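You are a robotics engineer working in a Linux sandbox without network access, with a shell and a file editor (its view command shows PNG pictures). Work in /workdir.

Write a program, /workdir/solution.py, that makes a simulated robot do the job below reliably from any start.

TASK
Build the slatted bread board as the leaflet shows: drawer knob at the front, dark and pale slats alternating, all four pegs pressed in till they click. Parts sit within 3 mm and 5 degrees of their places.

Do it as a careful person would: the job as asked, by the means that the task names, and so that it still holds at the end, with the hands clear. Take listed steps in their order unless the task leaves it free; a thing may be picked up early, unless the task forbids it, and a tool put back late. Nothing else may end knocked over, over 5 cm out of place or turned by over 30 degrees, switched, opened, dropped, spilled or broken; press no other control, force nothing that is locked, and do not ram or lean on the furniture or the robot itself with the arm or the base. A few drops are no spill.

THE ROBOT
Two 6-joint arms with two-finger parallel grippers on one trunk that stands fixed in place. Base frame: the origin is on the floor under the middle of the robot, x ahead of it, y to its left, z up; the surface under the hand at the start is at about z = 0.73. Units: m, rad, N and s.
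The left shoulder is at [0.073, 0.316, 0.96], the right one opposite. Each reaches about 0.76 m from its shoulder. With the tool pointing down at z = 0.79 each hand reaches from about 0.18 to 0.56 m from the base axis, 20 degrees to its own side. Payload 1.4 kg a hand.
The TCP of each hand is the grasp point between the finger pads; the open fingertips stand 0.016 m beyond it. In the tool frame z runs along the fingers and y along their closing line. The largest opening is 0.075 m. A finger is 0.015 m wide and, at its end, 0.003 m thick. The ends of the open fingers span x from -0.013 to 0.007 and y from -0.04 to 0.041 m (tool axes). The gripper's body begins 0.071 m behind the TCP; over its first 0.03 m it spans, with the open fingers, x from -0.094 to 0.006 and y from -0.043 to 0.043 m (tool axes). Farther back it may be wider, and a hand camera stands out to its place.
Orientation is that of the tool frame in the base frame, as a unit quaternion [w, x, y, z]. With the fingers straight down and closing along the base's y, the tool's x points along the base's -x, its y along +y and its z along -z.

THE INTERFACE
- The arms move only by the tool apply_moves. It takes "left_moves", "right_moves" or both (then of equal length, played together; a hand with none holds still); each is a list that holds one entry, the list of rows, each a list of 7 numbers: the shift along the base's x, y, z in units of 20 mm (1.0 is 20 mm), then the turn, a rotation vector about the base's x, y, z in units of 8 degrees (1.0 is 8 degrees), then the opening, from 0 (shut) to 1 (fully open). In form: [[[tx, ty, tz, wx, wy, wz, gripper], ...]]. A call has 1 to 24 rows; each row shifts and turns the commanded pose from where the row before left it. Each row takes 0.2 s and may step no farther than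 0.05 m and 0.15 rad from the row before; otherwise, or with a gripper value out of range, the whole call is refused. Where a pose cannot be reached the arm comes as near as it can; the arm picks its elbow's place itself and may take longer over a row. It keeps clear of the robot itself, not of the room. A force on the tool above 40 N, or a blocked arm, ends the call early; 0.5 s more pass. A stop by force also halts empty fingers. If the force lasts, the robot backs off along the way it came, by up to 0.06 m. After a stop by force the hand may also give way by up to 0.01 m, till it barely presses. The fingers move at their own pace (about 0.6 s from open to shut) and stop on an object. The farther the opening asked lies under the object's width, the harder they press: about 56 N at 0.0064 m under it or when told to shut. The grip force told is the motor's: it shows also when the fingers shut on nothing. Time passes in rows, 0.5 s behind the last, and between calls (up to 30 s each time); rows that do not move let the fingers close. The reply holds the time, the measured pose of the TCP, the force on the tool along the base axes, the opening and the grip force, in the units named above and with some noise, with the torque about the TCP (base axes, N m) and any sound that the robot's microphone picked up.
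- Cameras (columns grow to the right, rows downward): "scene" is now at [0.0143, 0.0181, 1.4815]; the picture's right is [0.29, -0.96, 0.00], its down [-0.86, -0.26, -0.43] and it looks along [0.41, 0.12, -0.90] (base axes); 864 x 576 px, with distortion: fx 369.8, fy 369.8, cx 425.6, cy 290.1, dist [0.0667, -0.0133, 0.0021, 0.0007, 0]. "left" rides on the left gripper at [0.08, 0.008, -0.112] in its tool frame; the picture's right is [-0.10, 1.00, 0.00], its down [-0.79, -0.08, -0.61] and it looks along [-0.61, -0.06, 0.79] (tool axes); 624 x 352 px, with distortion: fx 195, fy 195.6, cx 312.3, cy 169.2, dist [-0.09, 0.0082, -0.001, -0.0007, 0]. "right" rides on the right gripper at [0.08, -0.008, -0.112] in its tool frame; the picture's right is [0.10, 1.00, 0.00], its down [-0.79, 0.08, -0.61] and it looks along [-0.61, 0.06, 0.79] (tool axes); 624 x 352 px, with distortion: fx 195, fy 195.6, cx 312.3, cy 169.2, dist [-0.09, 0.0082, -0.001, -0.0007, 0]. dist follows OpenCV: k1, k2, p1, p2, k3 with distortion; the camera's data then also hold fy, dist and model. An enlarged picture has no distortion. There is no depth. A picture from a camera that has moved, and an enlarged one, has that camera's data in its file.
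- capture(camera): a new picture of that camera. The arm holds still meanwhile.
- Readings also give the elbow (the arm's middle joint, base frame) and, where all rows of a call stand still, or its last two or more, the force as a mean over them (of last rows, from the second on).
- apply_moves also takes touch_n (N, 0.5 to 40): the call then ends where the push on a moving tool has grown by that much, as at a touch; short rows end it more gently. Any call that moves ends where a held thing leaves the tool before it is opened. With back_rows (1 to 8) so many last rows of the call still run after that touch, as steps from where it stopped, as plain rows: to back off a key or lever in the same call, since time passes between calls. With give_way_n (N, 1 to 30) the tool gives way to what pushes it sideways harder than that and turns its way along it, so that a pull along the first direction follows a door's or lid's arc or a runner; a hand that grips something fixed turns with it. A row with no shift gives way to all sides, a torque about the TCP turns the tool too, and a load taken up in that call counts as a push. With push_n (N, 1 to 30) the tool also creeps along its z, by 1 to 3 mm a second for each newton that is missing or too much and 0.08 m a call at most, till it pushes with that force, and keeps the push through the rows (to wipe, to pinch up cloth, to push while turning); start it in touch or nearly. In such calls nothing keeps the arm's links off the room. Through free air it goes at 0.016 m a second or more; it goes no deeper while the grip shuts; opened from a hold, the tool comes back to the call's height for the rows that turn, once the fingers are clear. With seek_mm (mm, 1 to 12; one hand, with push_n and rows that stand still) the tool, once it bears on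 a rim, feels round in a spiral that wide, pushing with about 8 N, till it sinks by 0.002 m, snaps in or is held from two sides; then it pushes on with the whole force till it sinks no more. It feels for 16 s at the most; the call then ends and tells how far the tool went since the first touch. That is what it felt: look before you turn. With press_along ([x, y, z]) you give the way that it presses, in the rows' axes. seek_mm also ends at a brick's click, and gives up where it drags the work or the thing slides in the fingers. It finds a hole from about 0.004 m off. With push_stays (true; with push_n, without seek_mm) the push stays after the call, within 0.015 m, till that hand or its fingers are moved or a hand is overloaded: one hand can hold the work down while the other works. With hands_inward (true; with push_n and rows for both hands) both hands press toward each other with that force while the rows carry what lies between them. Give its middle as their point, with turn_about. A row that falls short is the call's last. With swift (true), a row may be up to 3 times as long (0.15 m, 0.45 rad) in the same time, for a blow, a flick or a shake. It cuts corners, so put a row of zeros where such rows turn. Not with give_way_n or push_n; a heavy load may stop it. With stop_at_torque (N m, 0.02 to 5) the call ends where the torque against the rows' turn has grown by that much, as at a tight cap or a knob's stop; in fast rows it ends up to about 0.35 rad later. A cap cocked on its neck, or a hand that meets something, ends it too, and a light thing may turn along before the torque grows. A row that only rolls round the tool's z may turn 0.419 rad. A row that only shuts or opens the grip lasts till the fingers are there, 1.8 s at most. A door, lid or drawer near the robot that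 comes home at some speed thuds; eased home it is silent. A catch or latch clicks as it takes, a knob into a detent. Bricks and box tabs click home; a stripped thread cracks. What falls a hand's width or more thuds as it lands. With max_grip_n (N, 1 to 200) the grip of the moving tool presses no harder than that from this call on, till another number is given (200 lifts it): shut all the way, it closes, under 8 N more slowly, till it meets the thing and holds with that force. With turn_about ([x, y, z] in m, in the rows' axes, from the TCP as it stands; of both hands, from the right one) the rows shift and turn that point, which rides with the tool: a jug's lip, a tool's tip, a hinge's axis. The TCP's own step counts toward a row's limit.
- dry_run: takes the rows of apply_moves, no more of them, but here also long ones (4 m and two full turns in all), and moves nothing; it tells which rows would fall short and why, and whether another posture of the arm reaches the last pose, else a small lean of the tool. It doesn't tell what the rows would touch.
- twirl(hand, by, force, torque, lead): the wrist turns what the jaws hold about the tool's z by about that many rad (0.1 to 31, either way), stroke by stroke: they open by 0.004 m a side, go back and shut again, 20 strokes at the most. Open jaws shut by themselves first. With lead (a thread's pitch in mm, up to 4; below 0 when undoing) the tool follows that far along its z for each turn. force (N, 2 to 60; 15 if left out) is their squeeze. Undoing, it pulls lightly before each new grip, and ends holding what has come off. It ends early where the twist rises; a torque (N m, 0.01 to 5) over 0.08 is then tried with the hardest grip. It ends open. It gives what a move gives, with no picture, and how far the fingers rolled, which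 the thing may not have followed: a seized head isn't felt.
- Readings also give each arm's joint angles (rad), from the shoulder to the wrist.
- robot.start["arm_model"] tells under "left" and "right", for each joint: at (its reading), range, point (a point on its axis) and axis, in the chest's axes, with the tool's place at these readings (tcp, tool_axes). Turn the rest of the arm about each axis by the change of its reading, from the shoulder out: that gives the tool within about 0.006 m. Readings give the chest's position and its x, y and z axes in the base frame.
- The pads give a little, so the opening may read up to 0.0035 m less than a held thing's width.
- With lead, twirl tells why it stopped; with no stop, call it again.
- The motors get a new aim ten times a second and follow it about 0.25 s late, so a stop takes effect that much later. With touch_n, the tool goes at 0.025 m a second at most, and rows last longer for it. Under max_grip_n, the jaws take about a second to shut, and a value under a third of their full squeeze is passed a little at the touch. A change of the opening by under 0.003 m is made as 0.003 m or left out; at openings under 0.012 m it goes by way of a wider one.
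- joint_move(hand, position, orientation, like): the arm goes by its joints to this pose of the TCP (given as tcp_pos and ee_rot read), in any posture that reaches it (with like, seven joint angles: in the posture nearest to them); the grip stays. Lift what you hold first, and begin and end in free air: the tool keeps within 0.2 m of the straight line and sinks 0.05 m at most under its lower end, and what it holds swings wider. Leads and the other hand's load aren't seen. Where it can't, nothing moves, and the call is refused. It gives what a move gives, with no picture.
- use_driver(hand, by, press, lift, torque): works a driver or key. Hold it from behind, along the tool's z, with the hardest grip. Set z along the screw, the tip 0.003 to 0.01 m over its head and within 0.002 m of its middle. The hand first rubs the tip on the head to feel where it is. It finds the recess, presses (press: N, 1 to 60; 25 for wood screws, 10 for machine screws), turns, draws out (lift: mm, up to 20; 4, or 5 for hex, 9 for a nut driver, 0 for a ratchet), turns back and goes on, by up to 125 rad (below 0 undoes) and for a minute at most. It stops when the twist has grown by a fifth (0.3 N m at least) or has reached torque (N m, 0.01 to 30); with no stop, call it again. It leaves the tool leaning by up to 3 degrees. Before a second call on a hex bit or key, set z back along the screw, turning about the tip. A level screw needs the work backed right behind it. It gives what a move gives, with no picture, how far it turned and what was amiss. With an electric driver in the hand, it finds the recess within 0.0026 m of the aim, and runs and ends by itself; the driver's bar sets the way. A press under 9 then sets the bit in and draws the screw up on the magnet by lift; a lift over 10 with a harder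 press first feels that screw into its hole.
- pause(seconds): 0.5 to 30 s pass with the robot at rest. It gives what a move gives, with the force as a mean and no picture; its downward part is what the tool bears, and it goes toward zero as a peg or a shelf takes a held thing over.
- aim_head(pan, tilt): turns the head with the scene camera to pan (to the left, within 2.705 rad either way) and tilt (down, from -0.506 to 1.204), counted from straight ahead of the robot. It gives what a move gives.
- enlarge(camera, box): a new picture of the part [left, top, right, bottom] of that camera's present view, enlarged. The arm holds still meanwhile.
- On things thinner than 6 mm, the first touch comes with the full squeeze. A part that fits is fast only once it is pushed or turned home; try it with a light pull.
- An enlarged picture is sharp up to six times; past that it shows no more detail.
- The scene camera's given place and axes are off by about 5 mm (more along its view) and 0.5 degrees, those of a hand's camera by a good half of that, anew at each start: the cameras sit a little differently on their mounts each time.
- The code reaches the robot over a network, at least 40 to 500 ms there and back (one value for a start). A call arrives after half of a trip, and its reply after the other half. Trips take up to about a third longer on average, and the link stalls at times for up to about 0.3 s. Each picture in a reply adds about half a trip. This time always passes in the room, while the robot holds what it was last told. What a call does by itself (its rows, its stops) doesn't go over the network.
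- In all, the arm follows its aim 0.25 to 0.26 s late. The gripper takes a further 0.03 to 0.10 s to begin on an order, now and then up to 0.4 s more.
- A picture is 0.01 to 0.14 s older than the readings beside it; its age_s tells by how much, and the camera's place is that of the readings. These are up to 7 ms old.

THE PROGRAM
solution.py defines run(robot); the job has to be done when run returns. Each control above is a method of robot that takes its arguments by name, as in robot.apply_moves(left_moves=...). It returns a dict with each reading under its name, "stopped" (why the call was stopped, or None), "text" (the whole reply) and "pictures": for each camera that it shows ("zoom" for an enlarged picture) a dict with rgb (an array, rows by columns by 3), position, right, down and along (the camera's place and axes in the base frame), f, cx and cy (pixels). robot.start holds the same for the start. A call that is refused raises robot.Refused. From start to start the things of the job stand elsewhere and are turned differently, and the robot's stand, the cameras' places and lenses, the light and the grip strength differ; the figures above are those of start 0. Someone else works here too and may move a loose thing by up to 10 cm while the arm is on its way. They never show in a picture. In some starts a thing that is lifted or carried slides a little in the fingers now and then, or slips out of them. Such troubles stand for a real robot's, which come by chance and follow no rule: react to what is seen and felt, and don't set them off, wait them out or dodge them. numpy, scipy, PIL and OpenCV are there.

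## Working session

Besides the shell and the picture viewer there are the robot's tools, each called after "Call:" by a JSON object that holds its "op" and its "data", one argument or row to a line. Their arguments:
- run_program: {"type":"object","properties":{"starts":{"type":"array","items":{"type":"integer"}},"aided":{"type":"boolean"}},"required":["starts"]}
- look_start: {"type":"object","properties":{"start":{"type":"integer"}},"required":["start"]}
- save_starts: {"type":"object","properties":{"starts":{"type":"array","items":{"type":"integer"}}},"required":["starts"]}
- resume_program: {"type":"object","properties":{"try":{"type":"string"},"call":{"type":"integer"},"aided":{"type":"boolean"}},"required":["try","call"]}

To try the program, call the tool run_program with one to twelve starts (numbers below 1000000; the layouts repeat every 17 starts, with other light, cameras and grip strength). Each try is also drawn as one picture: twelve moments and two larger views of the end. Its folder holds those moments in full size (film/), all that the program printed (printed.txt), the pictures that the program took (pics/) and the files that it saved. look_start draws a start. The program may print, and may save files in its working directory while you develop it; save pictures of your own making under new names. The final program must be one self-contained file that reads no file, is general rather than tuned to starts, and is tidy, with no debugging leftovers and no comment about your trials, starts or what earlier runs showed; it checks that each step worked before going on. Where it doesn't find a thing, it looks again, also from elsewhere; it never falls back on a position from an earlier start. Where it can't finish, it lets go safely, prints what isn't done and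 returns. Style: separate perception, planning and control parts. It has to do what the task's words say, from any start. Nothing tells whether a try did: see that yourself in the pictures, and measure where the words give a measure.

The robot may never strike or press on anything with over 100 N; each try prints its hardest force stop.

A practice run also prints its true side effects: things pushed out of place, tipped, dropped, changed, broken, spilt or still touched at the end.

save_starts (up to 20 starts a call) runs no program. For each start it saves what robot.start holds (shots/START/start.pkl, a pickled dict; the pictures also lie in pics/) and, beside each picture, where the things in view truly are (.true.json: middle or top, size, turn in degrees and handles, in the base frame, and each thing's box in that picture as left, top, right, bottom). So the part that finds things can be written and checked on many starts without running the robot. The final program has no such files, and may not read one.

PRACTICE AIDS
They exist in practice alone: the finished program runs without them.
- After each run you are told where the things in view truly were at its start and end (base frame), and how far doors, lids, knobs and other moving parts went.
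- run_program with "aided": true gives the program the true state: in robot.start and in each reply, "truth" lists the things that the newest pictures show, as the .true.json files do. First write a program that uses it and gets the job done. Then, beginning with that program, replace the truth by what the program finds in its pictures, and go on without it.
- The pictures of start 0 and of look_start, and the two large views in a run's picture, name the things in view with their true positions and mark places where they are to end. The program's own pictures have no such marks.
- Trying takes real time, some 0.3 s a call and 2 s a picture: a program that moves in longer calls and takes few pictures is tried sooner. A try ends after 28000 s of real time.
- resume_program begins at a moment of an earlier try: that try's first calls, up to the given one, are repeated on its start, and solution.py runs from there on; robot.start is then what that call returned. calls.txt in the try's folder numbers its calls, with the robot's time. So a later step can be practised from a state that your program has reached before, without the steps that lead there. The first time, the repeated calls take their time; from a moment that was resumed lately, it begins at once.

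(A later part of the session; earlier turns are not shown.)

```bash
cd /workdir && cat src/25_find.py src/27_table.py src/30_arm.py
```

```text
# ---------------------------------------------------------------------------
# Perception: finding the parts in the scene camera's pictures
# ---------------------------------------------------------------------------

def hues(rgb):
    """Log brightness, red against blue, and green against both."""
    log = np.log(np.asarray(rgb, np.float32) + 8)
    r, g, b = log[..., 0], log[..., 1], log[..., 2]
    return np.stack([(r + g + b) / 3, r - b, g - (r + b) / 2], -1)


def ramp(x, low, high):
    return np.clip((x - low) / (high - low), 0, 1)


def likeness(colour, hue):
    """How like a material each pixel is; hue is taken relative to the mats' hue."""
    light, red, green = np.moveaxis(hue, -1, 0)
    plain = ramp(np.abs(green - 0.03), 0.17, 0.09)
    return {
        "mat": lambda: ramp(red, 0.25, 0.12) * ramp(light, -0.9, -0.55) * plain,
        "wood": lambda: ramp(red, 0.7, 0.88) * ramp(light, -0.9, -0.3) * plain,
        "pale": lambda: ramp(np.abs(red - 0.42), 0.22, 0.1) * ramp(light, 0.05, 0.45) * plain,
        "dark": lambda: (ramp(red, 0.28, 0.42) * ramp(light, -0.05, -0.25)
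                         * ramp(np.abs(green + 0.1), 0.15, 0.07)),
        "green": lambda: ramp(green, 0.12, 0.2),
        "red": lambda: ramp(green, -0.2, -0.3) * ramp(red, 0.7, 0.95),
    }[colour]()


class PlanView:
    """Pictures of one camera, laid flat onto level planes over the table."""

    CELL = 2 * MM

    def __init__(self, views, low, high):
        self.views, self.low = views, np.array(low, float)
        self.eye = views[0].frame.T[:3, 3]
        xs, ys = (np.arange(a, b, self.CELL) for a, b in zip(low, high))
        self.xy = np.stack(np.meshgrid(xs, ys, indexing="ij"), -1)
        hue = self.hue(TABLE_Z)
        lit = hue[hue[..., 0] > 4.3]
        self.mat_hue = np.median(lit[lit[:, 1] < np.percentile(lit[:, 1], 3) + 0.1], axis=0)

    def hue(self, z):
        points = np.dstack([self.xy, np.full(self.xy.shape[:2], z)])
        rgb = np.zeros(points.shape, np.float32)
        for view in self.views:
            rgb = np.where(view.shows(points, 0)[..., None], view.sample(view.project(points)[0]), rgb)
        return hues(rgb)

    def map(self, colour, z, known):
        """Likeness to a colour on the plane at z, without what the known bodies explain."""
        mask = np.zeros(self.xy.shape[:2], np.uint8)
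        for body in known:
            for corners in body.shape.pieces:
                rays = carry(body.T, corners) - self.eye
                flat = self.eye[:2] + rays[:, :2] * (z - self.eye[2]) / np.minimum(rays[:, 2:], -0.05)
                cells = np.rint((flat - self.low) / self.CELL).astype(np.int32)[:, ::-1]
                cv2.fillConvexPoly(mask, cv2.convexHull(cells.copy()), 1)
        free = cv2.dilate(mask, np.ones((3, 3))) == 0
        return (likeness(colour, self.hue(z) - self.mat_hue) * free).astype(np.float32)

    def matches(self, picture, inside, size, yaws, count):
        """The best places (x, y, yaw) of a figure; inside(x, y, margin) draws it in mm."""
        steps = np.arange(-size, size + 1, self.CELL / MM)
        x, y = np.meshgrid(steps, steps, indexing="ij")
        best, best_yaw = np.full(picture.shape, -1.0), np.zeros(picture.shape)
        for yaw in yaws:
            u, v = x * np.cos(yaw) + y * np.sin(yaw), y * np.cos(yaw) - x * np.sin(yaw)
            core, rim = inside(u, v, 0), inside(u, v, 9) & ~inside(u, v, 2)
            kernel = (core / core.sum() - 0.8 * rim / rim.sum()).astype(np.float32)
            score = cv2.filter2D(picture, -1, kernel, borderType=cv2.BORDER_CONSTANT)
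            best_yaw[score > best] = yaw
            best = np.maximum(best, score)
        found = []
        for _ in range(count):
            cell = np.unravel_index(best.argmax(), best.shape)
            if best[cell] < 0.15:
                break
            middle, yaw = self.xy[cell], best_yaw[cell]
            found.append((*middle, yaw))
            dx, dy = np.moveaxis((self.xy - middle) / MM, -1, 0)
            best[inside(dx * np.cos(yaw) + dy * np.sin(yaw),
                        dy * np.cos(yaw) - dx * np.sin(yaw), 3)] = -1
        return found


def rectangle(half_x, half_y, middle_y=0):
    return lambda x, y, m: (np.abs(x) <= half_x + m) & (np.abs(y - middle_y) <= half_y + m)


def disc(radius):
    return lambda x, y, m: np.hypot(x, y) <= radius + m


def peg_figure(x, y, margin):
    """A lying peg, seen about its middle, with the head toward +y."""
    return rectangle(4, 31)(x, y, margin) | rectangle(8, 6, 25)(x, y, margin)


def lying_peg(x, y, z, yaw):
    """The pose of a peg that lies on its head's rim and its tip, given its middle."""
    return (flat_pose(x, y, z + 6.3 * MM, yaw) @ turn(x=-85.3 * DEG)
            @ pose((0, 0, -PEG_LENGTH / 2 * MM)))


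Figure = namedtuple("Figure", "colour inside middle height yaws quarters")
ANY_YAW = range(0, 180, 3)
FIGURES = {
    "mat": Figure("mat", rectangle(165, 160), 0, MAT_HEIGHT, range(-30, 31, 3), (0,)),
    "base": Figure("wood", rectangle(100, 110), 0, BASE_TOP, ANY_YAW, (0, 1, 2, 3)),
    "drawer": Figure("green", rectangle(74, 103), -11, 16, ANY_YAW, (0, 2)),
    "rail": Figure("wood", rectangle(12, 110), 0, 28, ANY_YAW, (0, 2)),
    "back": Figure("wood", rectangle(8, 75), 0, 26, ANY_YAW, (0,)),
    "keeper": Figure("dark", rectangle(12, 110), 0, 7, ANY_YAW, (0,)),
    "dark": Figure("dark", rectangle(6, 94), 0, 9, ANY_YAW, (0,)),
    "pale": Figure("pale", rectangle(6, 94), 0, 12, ANY_YAW, (0,)),
    "full holder": Figure("red", disc(9), 0, 54, (0,), (0,)),
    "holder": Figure("pale", disc(10), 0, 28, (0,), (0,)),
    "peg": Figure("red", peg_figure, 0, 6, range(0, 360, 10), (0, 2)),
}
KIT = {"base": 1, "drawer": 1, "rail": 2, "back": 1, "keeper": 2, "dark": 4, "pale": 3, "peg": 4}
TIPPED = {"rail": (0, 90, -90), "back": (0, 90)}
RACKED, RACK_Z = ("keeper", "dark", "pale"), TABLE_Z + 16 * MM


def on_rack(body):
    return body.kind in RACKED and abs(body.T[2, 3] - RACK_Z) < 2 * MM


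def leeway(body, shift, angle):
    """The spread of a body's pose if it may only slide and turn on what it rests on."""
    if body.kind == "peg" and abs(body.T[2, 2]) < 0.5:
        return spread((shift, 0.2, shift), (0.3, 3 * angle, 0.01))
    if body.kind in ROUND:
        angle = 0.01
    upward = np.abs(body.T[2, :3]) > 0.7
    return spread(np.where(upward, 0.05, shift), np.where(upward, angle, 0.02))


def footprint_has(body, xy, margin=0.0):
    low, high = body.shape.bounds
    local = (np.asarray(xy)[..., :2] - body.T[:2, 3]) @ body.T[:2, :2]
    return ((local > low[:2] - margin) & (local < high[:2] + margin)).all(-1)


def ground_z(bodies, xy):
    """The height of the table, mat or base at a place."""
    tops = [b.corners[:8, 2].max() for b in bodies
            if b.kind in ("mat", "base") and footprint_has(b, xy)]
    return max(tops + [TABLE_Z])


def heights(bodies, xy):
    """The height of the highest thing at each of some places."""
    above = np.r_[xy.mean(0), TABLE_Z + 50]
    rays = np.c_[xy, np.full(len(xy), TABLE_Z)] - above
    return above[2] + cast(above, rays, bodies)[0] * rays[:, 2]


def resting(bodies, kind, x, y, yaw, roll=0.0):
    """The pose in which a part, rolled about its length, comes to lie on what is there."""
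    corners = carry(turn(y=roll), SHAPES[kind].corners)
    low, high = corners.min(0), corners.max(0)
    across, along = np.meshgrid(np.linspace(-0.45, 0.45, 3) * (high - low)[0],
                                np.linspace(-0.49, 0.49, 61) * (high - low)[1])
    xy = np.c_[across.ravel(), along.ravel()] @ rotation(UP * yaw)[:2, :2].T + (x, y)
    under = heights(bodies, xy).reshape(along.shape).max(1)
    slopes = np.linspace(-0.4, 0.4, 161)
    levels = (under - slopes[:, None] * along[:, 0]).max(1)
    k = np.argmin(levels + 1e-3 * np.abs(slopes))
    return (flat_pose(x, y, levels[k], yaw) @ turn(x=np.arctan(slopes[k]))
            @ pose((-(low[0] + high[0]) / 2, -(low[1] + high[1]) / 2, -low[2])) @ turn(y=roll))


class Finder:
    """Proposes poses from colour and keeps those that the edges bear out."""

    def __init__(self, plan, bodies, racks=()):
        self.plan, self.bodies, self.racks = plan, bodies, list(racks)

    def find(self, kind, count, least=0.55):
        """Adds up to count more bodies of a kind; gives the new ones."""
        if count <= 0:
            return []
        figure = FIGURES[kind]
        explained = [b for b in self.bodies if b.kind not in ("mat", "robot")
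                     and (b.kind != "base" or figure.colour == "wood")]
        plane = TABLE_Z + (figure.height + (0 if kind in ("mat", "base") else MAT_HEIGHT)) * MM
        picture = self.plan.map(figure.colour, plane, explained)
        size = int(np.linalg.norm(np.ptp(SHAPES[kind].corners, axis=0)) / MM / 4) * 2 + 14
        yaws, found = np.array(figure.yaws) * DEG, []
        for x, y, yaw in self.plan.matches(picture, figure.inside, size, yaws, 2 * count + 3):
            found += self.try_poses(kind, self.guesses(kind, plane, x, y, yaw), least)
            if len(found) == count:
                break
        return found

    def find_near(self, lost, least=0.6):
        """Looks round the place where a part was last known to be."""
        kind, (x, y, _), yaw = lost.kind, lost.centre, yaw_of(lost.T)
        if kind == "peg":
            return []
        under = self.bodies + self.racks
        for step in (0, 1):
            poses = []
            for across, along, swing in itertools.product(range(-step, step + 1), repeat=3):
                xy = (x, y) + rotation(UP * yaw)[:2, :2] @ (across * 16 * MM, along * 16 * MM)
                poses += [resting(under, kind, *xy, yaw + swing * 8 * DEG, roll * DEG)
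                          for roll in TIPPED.get(kind, (0,))]
            found = self.try_poses(kind, poses + [lost.T], least + 0.12 * (1 - step))
            if found:
                return found
        return []

    def try_poses(self, kind, poses, least):
        """Adds a body at the pose that is borne out best, if that is good enough."""
        trials = [Body(kind, T) for T in poses]
        if not trials:
            return []
        shares = [self.settle(body) for body in trials]
        best = np.argmax([s + 0.1 * on_rack(b) for s, b in zip(shares, trials)])
        body, share = trials[best], shares[best]
        if 0.3 < share < 0.8 and kind in KIT and kind != "base":
            share = self.try_tilted(body, share)
        if share < least or self.clashes(body):
            return []
        self.bodies.append(body)
        return [body]

    def on_base(self, xy):
        return any(b.kind == "base" and footprint_has(b, xy, 10 * MM) for b in self.bodies)

    def guesses(self, kind, plane, x, y, yaw):
        figure, eye = FIGURES[kind], self.plan.eye
        levels = [TABLE_Z if kind in ("mat", "base") else ground_z(self.bodies, (x, y))]
        if kind in RACKED and abs(levels[0] - TABLE_Z - MAT_HEIGHT * MM) < MM:
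            levels.append(RACK_Z)
        if kind == "peg":
            levels += [TABLE_Z + z * MM for z in (RAIL_TOP, KEEPER_TOP) if self.on_base((x, y))]
        elif kind in ROUND and self.on_base((x, y)):
            return
        for z, quarter in itertools.product(levels, figure.quarters):
            xy = eye[:2] + ((x, y) - eye[:2]) * (z + figure.height * MM - eye[2]) / (plane - eye[2])
            heading = yaw + quarter * np.pi / 2
            yield (lying_peg(*xy, z, heading) if kind == "peg"
                   else flat_pose(*xy, z, heading) @ pose((0, -figure.middle * MM, 0)))
        if self.racks and kind in KIT and kind not in ("base", "peg"):
            for quarter, roll in itertools.product(figure.quarters, TIPPED.get(kind, (0,))):
                xy = x, y
                for _ in range(3):
                    T = resting(self.bodies + self.racks, kind, *xy, yaw + quarter * np.pi / 2, roll * DEG)
                    z = T[2, 3] + figure.height * MM
                    xy = eye[:2] + ((x, y) - eye[:2]) * (z - eye[2]) / (plane - eye[2])
                yield T

    def fit(self, body, freedom):
        return Fit(self.plan.views, self.bodies + [body], {body: freedom}, [body])

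    def settle(self, body):
        """Fits a body from a rough pose; gives the share of its edges that is borne out."""
        fit = self.fit(body, leeway(body, 5, 2)).search(14 * MM, 600)
        share, count = fit.refine(5 * MM, 3 * MM, 1.9 * MM).support()
        return share if count > 15 else 0.0

    def try_tilted(self, body, share):
        """A part may rest with one end on something."""
        fit = self.fit(body, spread(4, (2.5, 2.5, 0.01) if body.kind == "peg" else (2.5, 1.5, 2)))
        tilted = fit.refine(6 * MM, 4 * MM, 3 * MM, 1.9 * MM).support()[0]
        if tilted < share + 0.12:
            fit.undo()
            return share
        return tilted

    def clashes(self, body):
        """Whether a body's axis runs inside another one, so that it is a double."""
        low, high = body.shape.bounds
        along = np.eye(3)[np.argmax(high - low)] * (high - low).max()
        axis = carry(body.T, (low + high) / 2 + np.linspace(-0.4, 0.4, 9)[:, None] * along)
        for other in self.bodies:
            if other.kind not in ("mat", "base", "robot", "drawer") or other.kind == body.kind:
                local, (a, b) = carry(inverse(other.T), axis), other.shape.bounds
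                if ((local > a) & (local < b)).all(1).sum() > 4:
                    return True
        return False

    def count(self, kind):
        return sum(b.kind == kind for b in self.bodies)

    def find_kit(self):
        """Looks for every part that isn't known."""
        for kind in list(KIT)[1:-1]:
            self.find(kind, KIT[kind] - self.count(kind))
        if self.count("peg") < KIT["peg"]:
            self.bodies[:] = [b for b in self.bodies if b.kind != "holder" or self.has_peg(b)]
            for full in self.find("full holder", KIT["peg"] - self.count("peg"), 0.6):
                self.bodies.remove(full)
                self.bodies += [Body("holder", full.T), Body("peg", full.T)]
            self.find("holder", KIT["peg"] - self.count("holder"))
            self.find("peg", KIT["peg"] - self.count("peg"))

    def has_peg(self, holder):
        return any(b.kind == "peg" and np.linalg.norm(b.T[:3, 3] - holder.T[:3, 3]) < 5 * MM
                   for b in self.bodies)


class Table:
    """What is known to be on the table."""

    CELL = 4 * MM

    def __init__(self):
        self.bodies, self.racks, self.lost, self.base = [], [], [], None
        self.area = np.array([0.12, -0.75]), np.array([0.8, 0.8])
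        self.fence = np.array([-1.0, -0.45, TABLE_Z]), np.array([0.7, 1.0, 2.0])

    def of_kind(self, *kinds):
        return [b for b in self.bodies if b.kind in kinds]

    def loose(self, *kinds):
        return [b for b in self.of_kind(*kinds) if b.parent is None]

    def nearest(self, kind, point):
        return min(self.of_kind(kind), key=lambda b: np.linalg.norm(b.centre - point))

    def board(self):
        return [b for b in self.bodies if self.base in b.chain()]

    def obstacles(self):
        return self.bodies + self.racks

    def bound(self):
        """Keeps the work over the mats: a wall or the leaflet may stand beyond them."""
        corners = np.vstack([mat.corners for mat in self.of_kind("mat")])
        low, high = corners.min(0), corners.max(0)
        self.area = low[:2] - (0.08, 0.1), high[:2] + (0.08, 0.1)
        self.fence = (np.array([-1.0, min(low[1] - 0.09, -0.42), TABLE_Z]),
                      np.array([high[0] + 0.1, max(high[1] + 0.15, 0.6), 2.0]))

    def add_racks(self):
        """Slats and keeper strips lie across two bars each."""
        for kinds in (("dark", "pale"), ("keeper",)):
            parts = [b for b in self.of_kind(*kinds) if on_rack(b)]
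            if not parts:
                continue
            heading = np.median([(yaw_of(b.T) + np.pi / 2) % np.pi - np.pi / 2 for b in parts])
            across, along = (np.array([b.T[:2, 3] for b in parts]) @ rotation(UP * heading)[:2, :2]).T
            shape = Shape()
            for y in np.median(along) / MM + np.array([-60, 60]):
                shape.box((across.min() / MM - 24, across.max() / MM + 24), (y - 5, y + 5), (-8, 0), "pale")
            self.racks.append(Body("rack", flat_pose(0, 0, RACK_Z, heading), shape=shape))

    def cells(self, xy):
        low, high = self.area
        return tuple(np.moveaxis(np.rint((np.clip(xy, low, high) - low) / self.CELL).astype(int), -1, 0))

    def floor_plan(self, part):
        """The height of what a part could be put on, and where something else is in the way."""
        size = np.array(self.cells(self.area[1])) + 1
        levels, blocked = np.full(size, TABLE_Z, np.float32), np.ones(size, np.uint8)

        def draw(picture, points, value):
            outline = np.array(self.cells(points[:, :2]), np.int32).T[:, ::-1].copy()
            cv2.fillConvexPoly(picture, cv2.convexHull(outline), float(value))

        mats = np.vstack([mat.corners for mat in self.of_kind("mat")])
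        for shift in (-0.02, 0.0):
            draw(blocked, mats + (shift, 0, 0), 0)
        for body in self.obstacles():
            for k, piece in enumerate(body.shape.pieces if body is not part else ()):
                points = carry(body.T, piece)
                if body.kind in ("mat", "base") and k == 0:
                    draw(levels, points, points[:, 2].max())
                elif np.ptp(piece[:, 2]) > 1.2 * MM:
                    draw(blocked, points, 1)
        return levels, blocked > 0


# ---------------------------------------------------------------------------
# The arms: kinematics, and what the readings miss
# ---------------------------------------------------------------------------

class Kinematics:
    """An arm of swing, three pitch joints, side tilt and roll, in its own joint angles."""

    JOINTS = (0, 1, 3, 4, 5, 6)

    def __init__(self, model, chest):
        points = carry(chest, model["point"])[list(self.JOINTS)]
        axes = (np.array(model["axis"]) @ chest[:3, :3].T)[list(self.JOINTS)]
        tool = chest @ pose(model["tcp"], np.array(model["tool_axes"]).T)
        wrist = points[5] + axes[5] * ((points[4] - points[5]) @ axes[5])
        self.foot = np.r_[points[0, :2], points[1, 2]]
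        self.links = np.linalg.norm(np.diff([self.foot, *points[1:4], wrist], axis=0), axis=1)
        self.wrist = carry(inverse(tool), wrist)
        q = self.joints(tool)
        own_axes = [UP] + [rotation(UP * q[0])[:, 1]] * 3
        own_axes += [rotation(UP * q[0]) @ rotation((0, q[1:4].sum(), 0))[:, 0], tool[:3, 2]]
        sign = np.sign((axes * own_axes).sum(1))
        travel = (np.array(model["range"]) - np.array(model["at"])[:, None])[list(self.JOINTS)]
        self.low, self.high = np.sort(q[:, None] + sign[:, None] * travel, axis=1).T

    def forward(self, q):
        T = pose(self.foot) @ turn(z=q[0]) @ pose((self.links[0], 0, 0))
        for angle, length in zip(q[1:4], self.links[1:]):
            T = T @ turn(y=angle) @ pose((0, 0, length))
        return T @ turn(x=q[4]) @ turn(z=q[5]) @ pose(-self.wrist)

    def joints(self, T):
        """Joint angles for any number of tool poses; out of reach, the elbow's is negative."""
        R = T[..., :3, :3]
        x, y, z = np.moveaxis(R @ self.wrist + T[..., :3, 3] - self.foot, -1, 0)
        swing = np.arctan2(y, x)
        c, s = np.cos(swing)[..., None], np.sin(swing)[..., None]
        out, side = c * R[..., 0, :] + s * R[..., 1, :], c * R[..., 1, :] - s * R[..., 0, :]
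        pitch = np.arctan2(out[..., 2], R[..., 2, 2]) % (2 * np.pi)
        shoulder, upper, fore, hand = self.links
        r, z = np.hypot(x, y) - shoulder - hand * np.sin(pitch), z - hand * np.cos(pitch)
        cosine = (r * r + z * z - upper ** 2 - fore ** 2) / (2 * upper * fore)
        elbow = np.arccos(np.clip(cosine, -1, 1))
        lean = np.arctan2(r, z) - np.arctan2(fore * np.sin(elbow), upper + fore * np.cos(elbow))
        return np.stack([swing, lean, elbow - np.maximum(cosine - 1, 0), pitch - lean - elbow,
                         -np.arcsin(np.clip(side[..., 2], -1, 1)),
                         np.arctan2(side[..., 0], side[..., 1])], -1)


class Calibration:
    """A Kalman filter for the joints' offsets and the arm's place in the room.

    It turns the pose that the motors read into the true one and back.
    """

    PIVOT = pose((0.38, 0.0, 0.8))
    DRIFT = np.r_[np.full(6, 0.06 * DEG), spread(0.9, 0.12)]

    def __init__(self, kinematics):
        self.kinematics, self.state = kinematics, np.zeros(12)
        self.covariance = np.diag(np.r_[np.array([1, 1.2, 1, 3, 1.3, 3]) * DEG, spread(14, 0.6)] ** 2)
        usual = pose(kinematics.foot * (1, 0.5, 0) + (0.3, 0, 0.82)) @ turn(y=np.pi)
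        self.update(usual, usual, np.diag(spread(6, 100) ** 2))

    def stand(self, state):
        return self.PIVOT @ nudge(state[6:]) @ inverse(self.PIVOT)

    def true(self, reading, state=None):
        state = self.state if state is None else state
        q = self.kinematics.joints(reading)
        rest = inverse(self.kinematics.forward(q)) @ reading
        return self.stand(state) @ self.kinematics.forward(q + state[:6]) @ rest

    def reading(self, true):
        T = inverse(self.stand(self.state)) @ true
        q = self.kinematics.joints(T)
        return self.kinematics.forward(q - self.state[:6]) @ inverse(self.kinematics.forward(q)) @ T

    def room(self, true):
        """How far, in rad, true poses are from a joint stop, or a stretched or folded arm."""
        kinematics = self.kinematics
        q = kinematics.joints(inverse(self.stand(self.state)) @ true) - self.state[:6]
        to_stops = np.minimum(q - kinematics.low, kinematics.high - q).min(-1)
        to_stretched, to_folded = 0.3 * (q[..., 2] - 0.3), 2.74 - q[..., 2] - 0.25 * np.maximum(q[..., 3], 0)
        return np.minimum(to_stops, np.minimum(to_stretched, to_folded))

    def slope(self, reading):
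        T = self.true(reading)
        return np.array([offset(T, self.true(reading, self.state + 1e-3 * e)) / 1e-3
                         for e in np.eye(12)]).T

    def doubt(self, reading):
        H = self.slope(reading)
        return np.sqrt(np.diag(H @ self.covariance @ H.T))

    def drift(self, before, after):
        """The model holds less well the farther the arm has gone."""
        way = offset(before, after)
        amount = min(np.linalg.norm(way[:3]) / 0.2 + np.linalg.norm(way[3:]) / 1.0 + 0.05, 2.0)
        self.covariance = self.covariance + np.diag(self.DRIFT ** 2) * amount

    def update(self, reading, seen, covariance):
        H = self.slope(reading)
        gain = self.covariance @ H.T @ np.linalg.inv(H @ self.covariance @ H.T + covariance)
        self.state = self.state + gain @ offset(self.true(reading), seen)
        self.covariance = self.covariance - gain @ H @ self.covariance
```

```bash
cd /workdir && cat src/40_plan.py src/50_control.py
```

```text
# ---------------------------------------------------------------------------
# Planning: grasps, resting places and routes
# ---------------------------------------------------------------------------

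# site: a frame on the part at the fingertips' level, with y along what is gripped;
# shifts: where along it to grip, toward the hand's camera (best first, then the range);
# spares: by how much the fingers open beyond the width, if there is room
Grip = namedtuple("Grip", "width site shifts spares rolls")
SLAT_GRIP = Grip(12, pose((0, 0, 2 * MM)), (25, -20, 50), (14, 7), (0, 8, 15, 22))
GRIPS = {
    "rail": Grip(24, pose((0, 0, 13 * MM)), (35, -15, 70), (20, 9), (0, 8)),
    "back": Grip(16, pose((0, 0, 16 * MM)), (5, -25, 45), (18, 9), (0, 8, 15, 22)),
    "drawer": Grip(6, flat_pose(0, -112.75 * MM, 19.5 * MM, np.pi / 2), (30, -55, 55), (16, 8), (0, 8)),
    "dark": SLAT_GRIP,
    "pale": SLAT_GRIP,
    "keeper": Grip(24, pose((0, 0, 2 * MM)), (35, -15, 70), (14, 7), (0, 8, 14, 20)),
    "peg": Grip(16, pose((0, 0, 56 * MM)), None, (12, 7), (0,)),
}
ONTO = pose(R=np.array([[0.0, 1, 0], [1, 0, 0], [0, 0, -1]]))
TIP = 16 * MM
FINGERTIP = np.array([0.6, 0, 15.5]) * MM
HOVER = 45 * MM
LETTING_GO = 6 * MM

# Tool poses in a part's frame, what each costs in sight and hold, and the width that it grips
Grasps = namedtuple("Grasps", "poses costs widths")


def bar_grasps(grip):
    best, first, last = grip.shifts
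    for pitch, shift, spin in itertools.product(range(-30, 36, 5), range(first, last + 1, 10), (0, np.pi)):
        tips = pose((0, shift * MM, 6 * MM * abs(np.sin(pitch * DEG))))
        yield (grip.site @ turn(z=spin) @ tips @ ONTO @ turn(y=-pitch * DEG) @ pose((0, 0, -TIP)),
               abs(pitch) / 15 + ((shift - best) / 25) ** 2, grip.width * MM)


def head_grasps(grip):
    """With the pitch at zero the peg points along the fingers; above zero the camera sees its tip."""
    for pitch, spin in itertools.product(range(-10, 61, 5), range(0, 360, 20)):
        depth = (2.7 if 25 <= pitch < 65 else 4.5) * MM
        yield (grip.site @ turn(z=spin * DEG) @ ONTO @ turn(y=-pitch * DEG) @ pose((0, 0, depth - TIP)),
               abs(pitch - 15) / 20 + max(pitch - 50, 0) / 4, grip.width * MM)


def lying_grasps():
    """Ways to lift a lying peg out of a tight spot: by its head, by its shaft or between its ends."""
    holds = []
    for (z, width, cost), pitch, lean, flip in itertools.product(
            ((56, 16, 0), (60, 16, 0.7), (16, 8, 1), (7, 8, 1.3)), range(55, 130, 10), (0, 10, -10, 20, -20), (1, -1)):
        holds.append((pose((0, 0, z * MM)) @ turn(z=lean * DEG) @ ONTO @ turn(y=pitch * DEG) @ turn(z=(1 - flip) * np.pi / 2),
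                      cost + abs(pitch - 85) / 25 + abs(lean) / 8, width * MM))
    for lean, flip in itertools.product(range(-30, 31, 6), (1, -1)):
        holds.append((pose((0, 0, PEG_LENGTH / 2 * MM)) @ turn(z=lean * DEG) @ ONTO @ turn(y=np.pi / 2)
                      @ turn(z=flip * np.pi / 2), 2.5 + abs(lean) / 12, PEG_LENGTH * MM))
    for T, cost, width in holds:
        lying = lying_peg(0, 0, 0, 0) @ T
        T = T @ pose((-np.clip(-12 * lying[2, 0], -3, 3) * MM, 0, 0))
        corners = [(x * MM, y * (width / 2 + 6 * MM), 0) for x in (-5.3, 6.5) for y in (-1, 1)]
        height = carry(lying_peg(0, 0, 0, 0) @ T, corners)[:, 2].min()
        depth = min((height - 0.7 * MM) / -lying[2, 2], 5 * MM)
        if depth > 0.8 * MM:
            yield T @ pose((0, 0, depth - TIP)), cost + max(3 - depth / MM, 0), width


def tabulated(grasps):
    return Grasps(*map(np.array, zip(*grasps)))


GRASPS = {kind: tabulated((head_grasps if kind == "peg" else bar_grasps)(grip)) for kind, grip in GRIPS.items()}
LYING_GRASPS = tabulated(lying_grasps())
SKINS = {kind: SHAPES[kind].skin(7 * MM) for kind in GRIPS}
FINGER_SKIN = np.vstack([(lambda p: p[p[:, 2] > -15 * MM])(FINGERS[1].skin(3 * MM)),
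                         (lambda p: p[p[:, 2] <= -15 * MM])(FINGERS[1].skin(9 * MM))])
BODY_SKIN = np.vstack([PALM.skin(16 * MM), CAMERA_ARM.skin(12 * MM)])


def gripper_points(opening):
    """Points on the gripper, and the room that each wants around it."""
    finger = FINGER_SKIN + (0, opening / 2, 0)
    points = np.vstack([finger, finger * (1, -1, 1), BODY_SKIN])
    return points, np.clip(0.9 * MM + 0.06 * (TIP - points[:, 2]), 0, 7 * MM)


class Planner:
    """Chooses how to take parts and where to put them, clear of all that is on the table."""

    def __init__(self, hands, table):
        self.hands, self.table = hands, table

    def gap(self, points, wanted, without=()):
        """By how much points in the room miss everything, beyond the room they want."""
        wanted = np.broadcast_to(wanted, len(points))
        low, high = self.table.fence
        gap = (np.minimum(points - low, high - points).min(1) - wanted).min()
        near = points[:, 2] - wanted < TABLE_Z + 0.11
        points, wanted = points[near], wanted[near]
        for body in self.table.obstacles() if len(points) else ():
            if body in without:
                continue
            local, (a, b) = carry(inverse(body.T), points), body.shape.bounds
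            if body.kind in ROUND:
                local = np.c_[np.hypot(local[:, 0], local[:, 1]), 0 * local[:, 1], local[:, 2]]
            some = np.maximum(a - local, local - b).max(1) - wanted < gap
            if some.any():
                blocks, local = body.shape.blocks, local[some, None]
                outside = np.maximum(blocks[:, 0] - local, local - blocks[:, 1]).max(2).min(1)
                gap = min(gap, (outside - wanted[some]).min())
        return gap

    def clear(self, T, opening, without=()):
        points, wanted = gripper_points(opening)
        return self.gap(carry(T, points), wanted, without) > 0

    @staticmethod
    def strain(hand, T):
        """The cost of working at tool poses: higher where a step went wrong, infinite out of reach."""
        room = hand.model.room(T)
        above = hand.model.room(pose(UP * 0.6 * HOVER) @ T)
        cost = (np.maximum(0.22 - room, 0) / 0.1) ** 2
        for bad in hand.mishaps:
            cost = cost + 2.0 * ((np.linalg.norm(T[..., :2, 3] - bad[:2, 3], axis=-1) < 15 * MM)
                                 & (np.linalg.norm(T[..., :3, :3] - bad[:3, :3], axis=(-1, -2)) < 0.2))
        return np.where((room > 0.025) & (above > 0), cost, np.inf)

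    @staticmethod
    def rolled(part, grasp, roll):
        """The tool's pose for a grasp, leant about the part's length; the part then follows."""
        site = GRIPS[part.kind].site @ pose((0, 0, 4 * MM))
        return part.T @ site @ turn(y=roll * DEG) @ inverse(site) @ grasp

    def picks(self, hand, part, grasps):
        """For each grasp of a part where it lies: the cost, and the roll that it needs."""
        rolls = np.array([sign * r for r in GRIPS[part.kind].rolls for sign in (1, -1)][1:])
        cost = np.array([self.strain(hand, self.rolled(part, grasps.poses, r)) + abs(r) / 3.5 for r in rolls])
        if part.kind == "peg" and grasps is not LYING_GRASPS:
            cost[:, np.abs((part.T @ grasps.poses)[:, 2, 1]) > 0.12] = np.inf
        return cost.min(0) + grasps.costs, rolls[cost.argmin(0)]

    def opening_for(self, part, T, width):
        """The widest opening with which the fingers fit round a part, or None."""
        openings = (width + spare * MM for spare in GRIPS[part.kind].spares)
        return next((opening for opening in openings if self.clear(T, opening)), None)

    def can_leave(self, part, goal, grasp, width):
        """Whether the fingers fit, and can open, with a part at a goal."""
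        before = part.local
        part.put(goal)
        fits = self.clear(goal @ grasp, width + LETTING_GO)
        part.local = before
        return fits

    def direct(self, part, goals):
        """The cheapest way of taking a part to one of the goals in one grasp."""
        grasps, best = GRASPS[part.kind], None
        for hand in self.hands:
            pick, rolls = self.picks(hand, part, grasps)
            total = pick + self.strain(hand, goals[:, None] @ grasps.poses)
            for _ in range(400):
                g, n = np.unravel_index(total.argmin(), total.shape)
                grasp, width = grasps.poses[n], grasps.widths[n]
                if total[g, n] >= (best.cost if best else np.inf):
                    break
                if self.opening_for(part, self.rolled(part, grasp, rolls[n]), width) is None:
                    total[:, n] = np.inf
                elif not self.can_leave(part, goals[g], grasp, width):
                    total[g, n] = np.inf
                else:
                    best = Move(total[g, n], hand, part, grasp, width, rolls[n], None)
        return best

    def rests(self, part):
        """Poses in which a part can be put down on something level and free."""
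        low, high = self.table.area
        xs, ys = np.arange(low[0], high[0], 20 * MM), np.arange(low[1], high[1], 20 * MM)
        a, b = part.shape.bounds
        overhang = 0 if part.kind == "peg" else 5
        if part.kind == "peg":
            lying, a, b = lying_peg(0, 0, 0, 0), (-8 * MM, -31 * MM), (8 * MM, 31 * MM)
        else:
            lying = pose((-(a[0] + b[0]) / 2, -(a[1] + b[1]) / 2, 0))
            a, b = -(b - a) / 2, (b - a) / 2
        levels, blocked = self.table.floor_plan(part)
        outline = np.array([(x, y) for x in np.linspace(a[0] - 8 * MM, b[0] + 8 * MM, 5)
                            for y in np.linspace(a[1] - 8 * MM, b[1] + 8 * MM, 25)])
        middles, poses = np.array(list(itertools.product(xs, ys))), []
        for yaw in np.arange(0, 360, 15) * DEG:
            cells = self.table.cells(middles[:, None] + outline @ rotation(UP * yaw)[:2, :2].T)
            under, middle = levels[cells], levels[self.table.cells(middles)]
            level = np.abs(under - middle[:, None]) < MM
            bearing = level.reshape(len(middles), 5, 25)[:, :, overhang:25 - overhang].all((1, 2))
            good = bearing & (level | (under < middle[:, None])).all(1) & ~blocked[cells].any(1)
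            poses += [flat_pose(*xy, z, yaw) @ lying for xy, z in zip(middles[good], middle[good])]
        return np.array(poses).reshape(-1, 4, 4)

    def finishing(self, hand, part, goals, grasps):
        """For each grasp: the cost of leaving a part at the best of the goals."""
        costs = self.strain(hand, goals[:, None] @ grasps.poses)
        return np.array([next((costs[g, n] for g in np.argsort(costs[:, n])[:24] if np.isfinite(costs[g, n])
                               and self.can_leave(part, goals[g], grasp, width)), np.inf)
                         for n, (grasp, width) in enumerate(zip(grasps.poses, grasps.widths))]) + grasps.costs

    def by_way_of(self, part, goals):
        """The first of two moves that take a part to a goal with a new grasp in between."""
        first = second = GRASPS[part.kind]
        rests = self.rests(part)
        if not len(rests) or (part.kind == "peg" and part.T[2, 2] > 0.5):
            return None
        if part.kind == "peg":
            level = (np.abs((rests[0] @ second.poses)[:, 2, 1]) < 0.12) & ((rests[0] @ second.poses)[:, 2, 2] < -0.79)
            first, second = LYING_GRASPS, Grasps(*(column[level] for column in second))
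        rests = rests[np.random.default_rng(0).permutation(len(rests))[:1500]]
        way = np.linalg.norm(rests[:, :2, 3] - goals[0, :2, 3], axis=1) / 0.3
        picks = [self.picks(hand, part, first) for hand in self.hands]
        there = np.array([self.strain(hand, rests[:, None] @ first.poses) + pick
                          for hand, (pick, _) in zip(self.hands, picks)])
        on = np.array([self.strain(hand, rests[:, None] @ second.poses) + self.finishing(hand, part, goals, second)
                       for hand in self.hands])
        for _ in range(1500):
            total = there.min((0, 2)) + on.min((0, 2)) + way
            k = total.argmin()
            if not np.isfinite(total[k]):
                break
            i, n = np.unravel_index(there[:, k].argmin(), there[:, k].shape)
            j, m = np.unravel_index(on[:, k].argmin(), on[:, k].shape)
            grasp, width, roll = first.poses[n], first.widths[n], picks[i][1][n]
            if self.opening_for(part, self.rolled(part, grasp, roll), width) is None:
                there[i, :, n] = np.inf
            elif not self.can_leave(part, rests[k], grasp, width):
                there[:, k, n] = np.inf
            elif not self.can_leave(part, rests[k], second.poses[m], second.widths[m] + 6 * MM):
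                on[:, k, m] = np.inf
            else:
                return Move(total[k] + REGRASP_COST, self.hands[i], part, grasp, width, roll, rests[k])
        return None

    def move_for(self, parts, goals):
        """The next move that brings one of the parts toward one of the goals, or None."""
        moves = [m for m in (self.direct(part, goals) for part in parts) if m]
        for part in parts:
            if min([m.cost for m in moves if m.rest is None] + [np.inf]) > REGRASP_COST + 3 and all(
                    m.rest is None for m in moves):
                moves += [m for m in [self.by_way_of(part, goals)] if m]
        return min(moves, key=lambda move: move.cost, default=None)

    def goal_for(self, hand, goals):
        """The number of the nearest goal that suits the way in which the load lies in the hand, or None."""
        part, grasp = hand.load, inverse(hand.load.local)
        way = np.linalg.norm(goals[:, :3, 3] - part.T[:3, 3], axis=1) / 0.3
        twist = np.linalg.norm(goals[:, :3, :3] - part.T[:3, :3], axis=(1, 2)) / 10
        costs = self.strain(hand, goals @ grasp) + way + twist
        return next((k for k in np.argsort(costs)[:500] if np.isfinite(costs[k])
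                     and self.can_leave(part, goals[k], grasp, hand.load_width)), None)

    def rest_for(self, hand):
        """A free place for the load as it is held; a peg may also go into an empty holder."""
        rests = self.rests(hand.load)
        if hand.load.kind == "peg":
            pegs = [peg.T[:3, 3] for peg in self.table.loose("peg")]
            rests = np.array([*rests] + [
                holder.T @ turn(z=spin * DEG) for holder in self.table.of_kind("holder") for spin in range(0, 360, 20)
                if all(np.linalg.norm(peg - holder.T[:3, 3]) > 5 * MM for peg in pegs)])
        k = self.goal_for(hand, rests)
        if k is None:
            raise Setback("there is no place for the %s" % hand.load.kind)
        return rests[k]

    def press_for(self, peg):
        """The hand and the tool's pose, as upright as can be, for shut fingertips on a peg's head."""
        head, options = carry(peg.T, (0, 0, PEG_LENGTH * MM)), []
        for hand, lean, yaw in itertools.product(self.hands, range(0, 31, 3), range(0, 360, 20)):
            sideways = unit(np.cross(head - hand.model.kinematics.foot, UP))
            T = pose(head) @ turn(*sideways * lean * DEG) @ turn(z=yaw * DEG) @ ONTO @ pose(-FINGERTIP)
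            options.append((self.strain(hand, T) + lean / 2 + 1.5 * hand.parked, hand, T))
        for cost, hand, T in sorted(options, key=lambda option: option[0]):
            if np.isfinite(cost) and self.clear(T, 0.0, [peg]):
                return hand, T
        raise Setback("no hand can press the peg")

    def route(self, hand, goal):
        """Legs of tool poses from where the hand is to a goal: up, across as low as is safe, down."""
        start, (points, _) = hand.frame.T, gripper_points(hand.opening)
        if hand.load:
            points = np.vstack([points[::3], carry(hand.load.local, SKINS[hand.load.kind])])
        swing = yaw_of(goal @ inverse(start))
        floor = min(carry(T, points)[:, 2].min() for T in (start, goal))
        fallback = None
        for height in floor + np.arange(0, 0.16, 0.015):
            for winding in sorted(swing + np.array([0, 2, -2]) * np.pi, key=abs)[:2]:
                across = [self.eased(hand, T, points, height) for T in self.sweep(hand, start, goal, winding)]
                room = hand.model.room(np.array(across)).min()
                if room < -0.02:
                    continue
                gap = min(self.gap(carry(T, points), 14 * MM, [hand.load]) for T in across)
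                legs = [[start, across[0]], across, [across[-1], goal]]
                if gap > 0:
                    return legs
                if gap > -10 * MM and (fallback is None or gap > fallback[0]):
                    fallback = gap, legs
        if fallback is None:
            raise Setback("no clear way for the %s hand" % hand.side)
        return fallback[1]

    @staticmethod
    def sweep(hand, start, goal, winding):
        """Poses with the wrist on a straight line and the tool turning about the vertical."""
        wrist = hand.model.kinematics.wrist
        a, b = carry(start, wrist), carry(goal, wrist)
        rest = rotvec(inverse(turn(z=winding) @ start) @ goal)
        count = int(np.linalg.norm(b - a) / 0.02 + (abs(winding) + np.linalg.norm(rest)) / 0.12) + 2
        return [pose(a + t * (b - a), turn(z=t * winding) @ start @ turn(*t * rest)) @ pose(-wrist)
                for t in np.linspace(0, 1, count)]

    @staticmethod
    def eased(hand, T, points, height):
        """A pose raised till all points are above a height, and leant outward if the arm needs it."""
        sideways = unit(np.cross(T[:3, 3] - hand.model.kinematics.foot, UP))
        for lean in np.arange(0, 31, 2) * DEG:
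            leant = pose(T[:3, 3], turn(*sideways * lean) @ T)
            leant[2, 3] += max(height - carry(leant, points)[:, 2].min(), 0)
            if hand.model.room(leant) > 0.01:
                break
        return leant


# rest is where the part is to be put down for a new grasp, or None
Move = namedtuple("Move", "cost hand part grasp width roll rest")
REGRASP_COST = 6.0


# ---------------------------------------------------------------------------
# Control: one hand
# ---------------------------------------------------------------------------

FULL_OPENING = 75 * MM
ROW_SHIFT, ROW_TURN, ROWS_PER_CALL = 20 * MM, 8 * DEG, 24
FAST, GENTLE = 40 * MM, 8 * MM


def between(A, B, t):
    return pose(A[:3, 3] + t * (B[:3, 3] - A[:3, 3]), A @ turn(*t * rotvec(inverse(A) @ B)))


def paced(poses, step, ease=True):
    """Poses for successive rows along a path; eased, it starts and ends at half speed."""
    ways = [offset(A, B) for A, B in zip(poses, poses[1:])]
    angle = min(step / 0.08, 0.125)
    lengths = [max(np.linalg.norm(w[:3]) / step, np.linalg.norm(w[3:]) / angle, 1e-6) for w in ways]
    marks = np.r_[0, np.cumsum(lengths)]
    speeds = np.ones(int(np.ceil(marks[-1])))
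    if ease and marks[-1] > 0.5:
        speeds = np.r_[0.5, speeds[1:], 0.5]
    places = np.interp(np.cumsum(speeds) / speeds.sum() * marks[-1], marks, np.arange(len(marks)))
    starts = np.minimum(places.astype(int), len(ways) - 1)
    return [between(poses[k], poses[k + 1], p - k) for k, p in zip(starts, places)]


class Hand:
    """Moves one arm to true poses, and knows where its fingers, camera and load are."""

    def __init__(self, robot, side):
        self.robot, self.side, start = robot, side, robot.start
        model = start["arm_model"][side]
        chest = pose(start["chest position"], np.array(start["chest axes"]).T)
        self.model = Calibration(Kinematics(model, chest))
        self.reading = self.command = chest @ pose(model["tcp"], np.array(model["tool_axes"]).T)
        self.lens = start["pictures"][side]
        self.mount = inverse(self.reading) @ camera_pose(self.lens)
        self.seen_at = self.reading
        self.frame = Frame(self.reading)
        self.camera = Frame(self.mount, self.frame)
        self.fingers = {s: Body("robot", np.eye(4), self.frame, FINGERS[s], False) for s in FINGERS}
        self.bodies = [Body("robot", np.eye(4), self.frame, PALM, False), *self.fingers.values()]
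        self.opening, self.load, self.parked, self.calibrated = FULL_OPENING, None, False, False
        self.load_width, self.shortfall, self.mishaps = 0.0, 0.0, []
        self.take_in(start)

    def take_in(self, reply):
        self.reply = reply
        self.reading = pose(reply[self.side + "_tcp_pos"], from_quaternion(reply[self.side + "_ee_rot"]))
        self.width = reply[self.side + "_width"]
        self.frame.local = self.model.true(self.reading)
        for side, finger in self.fingers.items():
            finger.local = pose((0, side * self.width / 2, 0))

    def play(self, poses, **options):
        """One row for each true pose; gives why it was stopped, or None."""
        rows = []
        for T in poses:
            T = self.command if T is None else self.model.reading(T)
            shift, twist = T[:3, 3] - self.command[:3, 3], rotvec(T @ inverse(self.command))
            count = int(max(np.linalg.norm(shift) / 0.049, np.linalg.norm(twist) / 0.148)) + 1
            row = [*shift / ROW_SHIFT / count, *twist / ROW_TURN / count, self.opening / FULL_OPENING]
            rows += [[float(x) for x in row]] * count
            self.command = T
        self.parked = False
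        for first in range(0, len(rows), ROWS_PER_CALL):
            moves = {self.side + "_moves": [rows[first:first + ROWS_PER_CALL]]}
            self.take_in(self.robot.apply_moves(**moves, **options))
            if self.reply["stopped"] or "push_n" in options:
                self.command = self.reading
            self.mind_load()
            if self.reply["stopped"]:
                return self.reply["stopped"]
        return None

    def mind_load(self):
        part = self.load
        if part and (self.width < self.load_width - 4 * MM or "left the tool" in (self.reply["stopped"] or "")):
            part.ride_on(None)
            self.load = None
            raise Setback("the %s slipped out of the fingers" % part.kind)

    def trace(self, poses, step=GENTLE):
        """Goes through poses that may bring it into light touch with the work."""
        path = [self.aim] + list(poses)
        stopped = self.play([T for leg in zip(path, path[1:]) for T in paced(leg, step, ease=False)])
        if stopped:
            raise Setback(stopped)

    @property
    def aim(self):
        return self.model.true(self.command)

    def follow(self, legs, step=FAST):
        """Goes along paths in free air, and takes up half of what the arm then falls short by."""
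        legs = [[self.aim] + legs[0][1:]] + legs[1:]
        stopped = self.play([T for leg in legs for T in paced(leg, step)])
        if stopped:
            raise Setback(stopped)
        self.shortfall = np.linalg.norm(self.command[:3, 3] - self.reading[:3, 3])
        self.command = between(self.command, self.reading, 0.5)

    def go(self, T, step=FAST):
        self.follow([[self.aim, T]], step)

    def settle(self, T, points, tolerance, tries=4):
        """Goes to a pose till the given points of the tool are within tolerance of their places."""
        for _ in range(tries):
            miss = carry(self.frame.T, points) - carry(T, points)
            if np.linalg.norm(miss * (1, 1, 0.4), axis=1).max() < tolerance:
                break
            self.go(T, GENTLE)
            if self.shortfall > 8 * MM:
                raise Setback("something holds the %s hand back" % self.side)

    def set_opening(self, opening):
        self.opening = opening
        return self.play([None])

    def picture(self, box):
        """An enlarged picture from the hand's camera; the hand's pose is taken from it."""
        picture = self.robot.enlarge(camera=self.side, box=list(box))["pictures"]["zoom"]
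        self.reading = camera_pose(picture) @ inverse(self.mount)
        self.model.drift(self.seen_at, self.reading)
        self.seen_at = self.reading
        self.frame.local = self.model.true(self.reading)
        return View(picture, self.camera)
```

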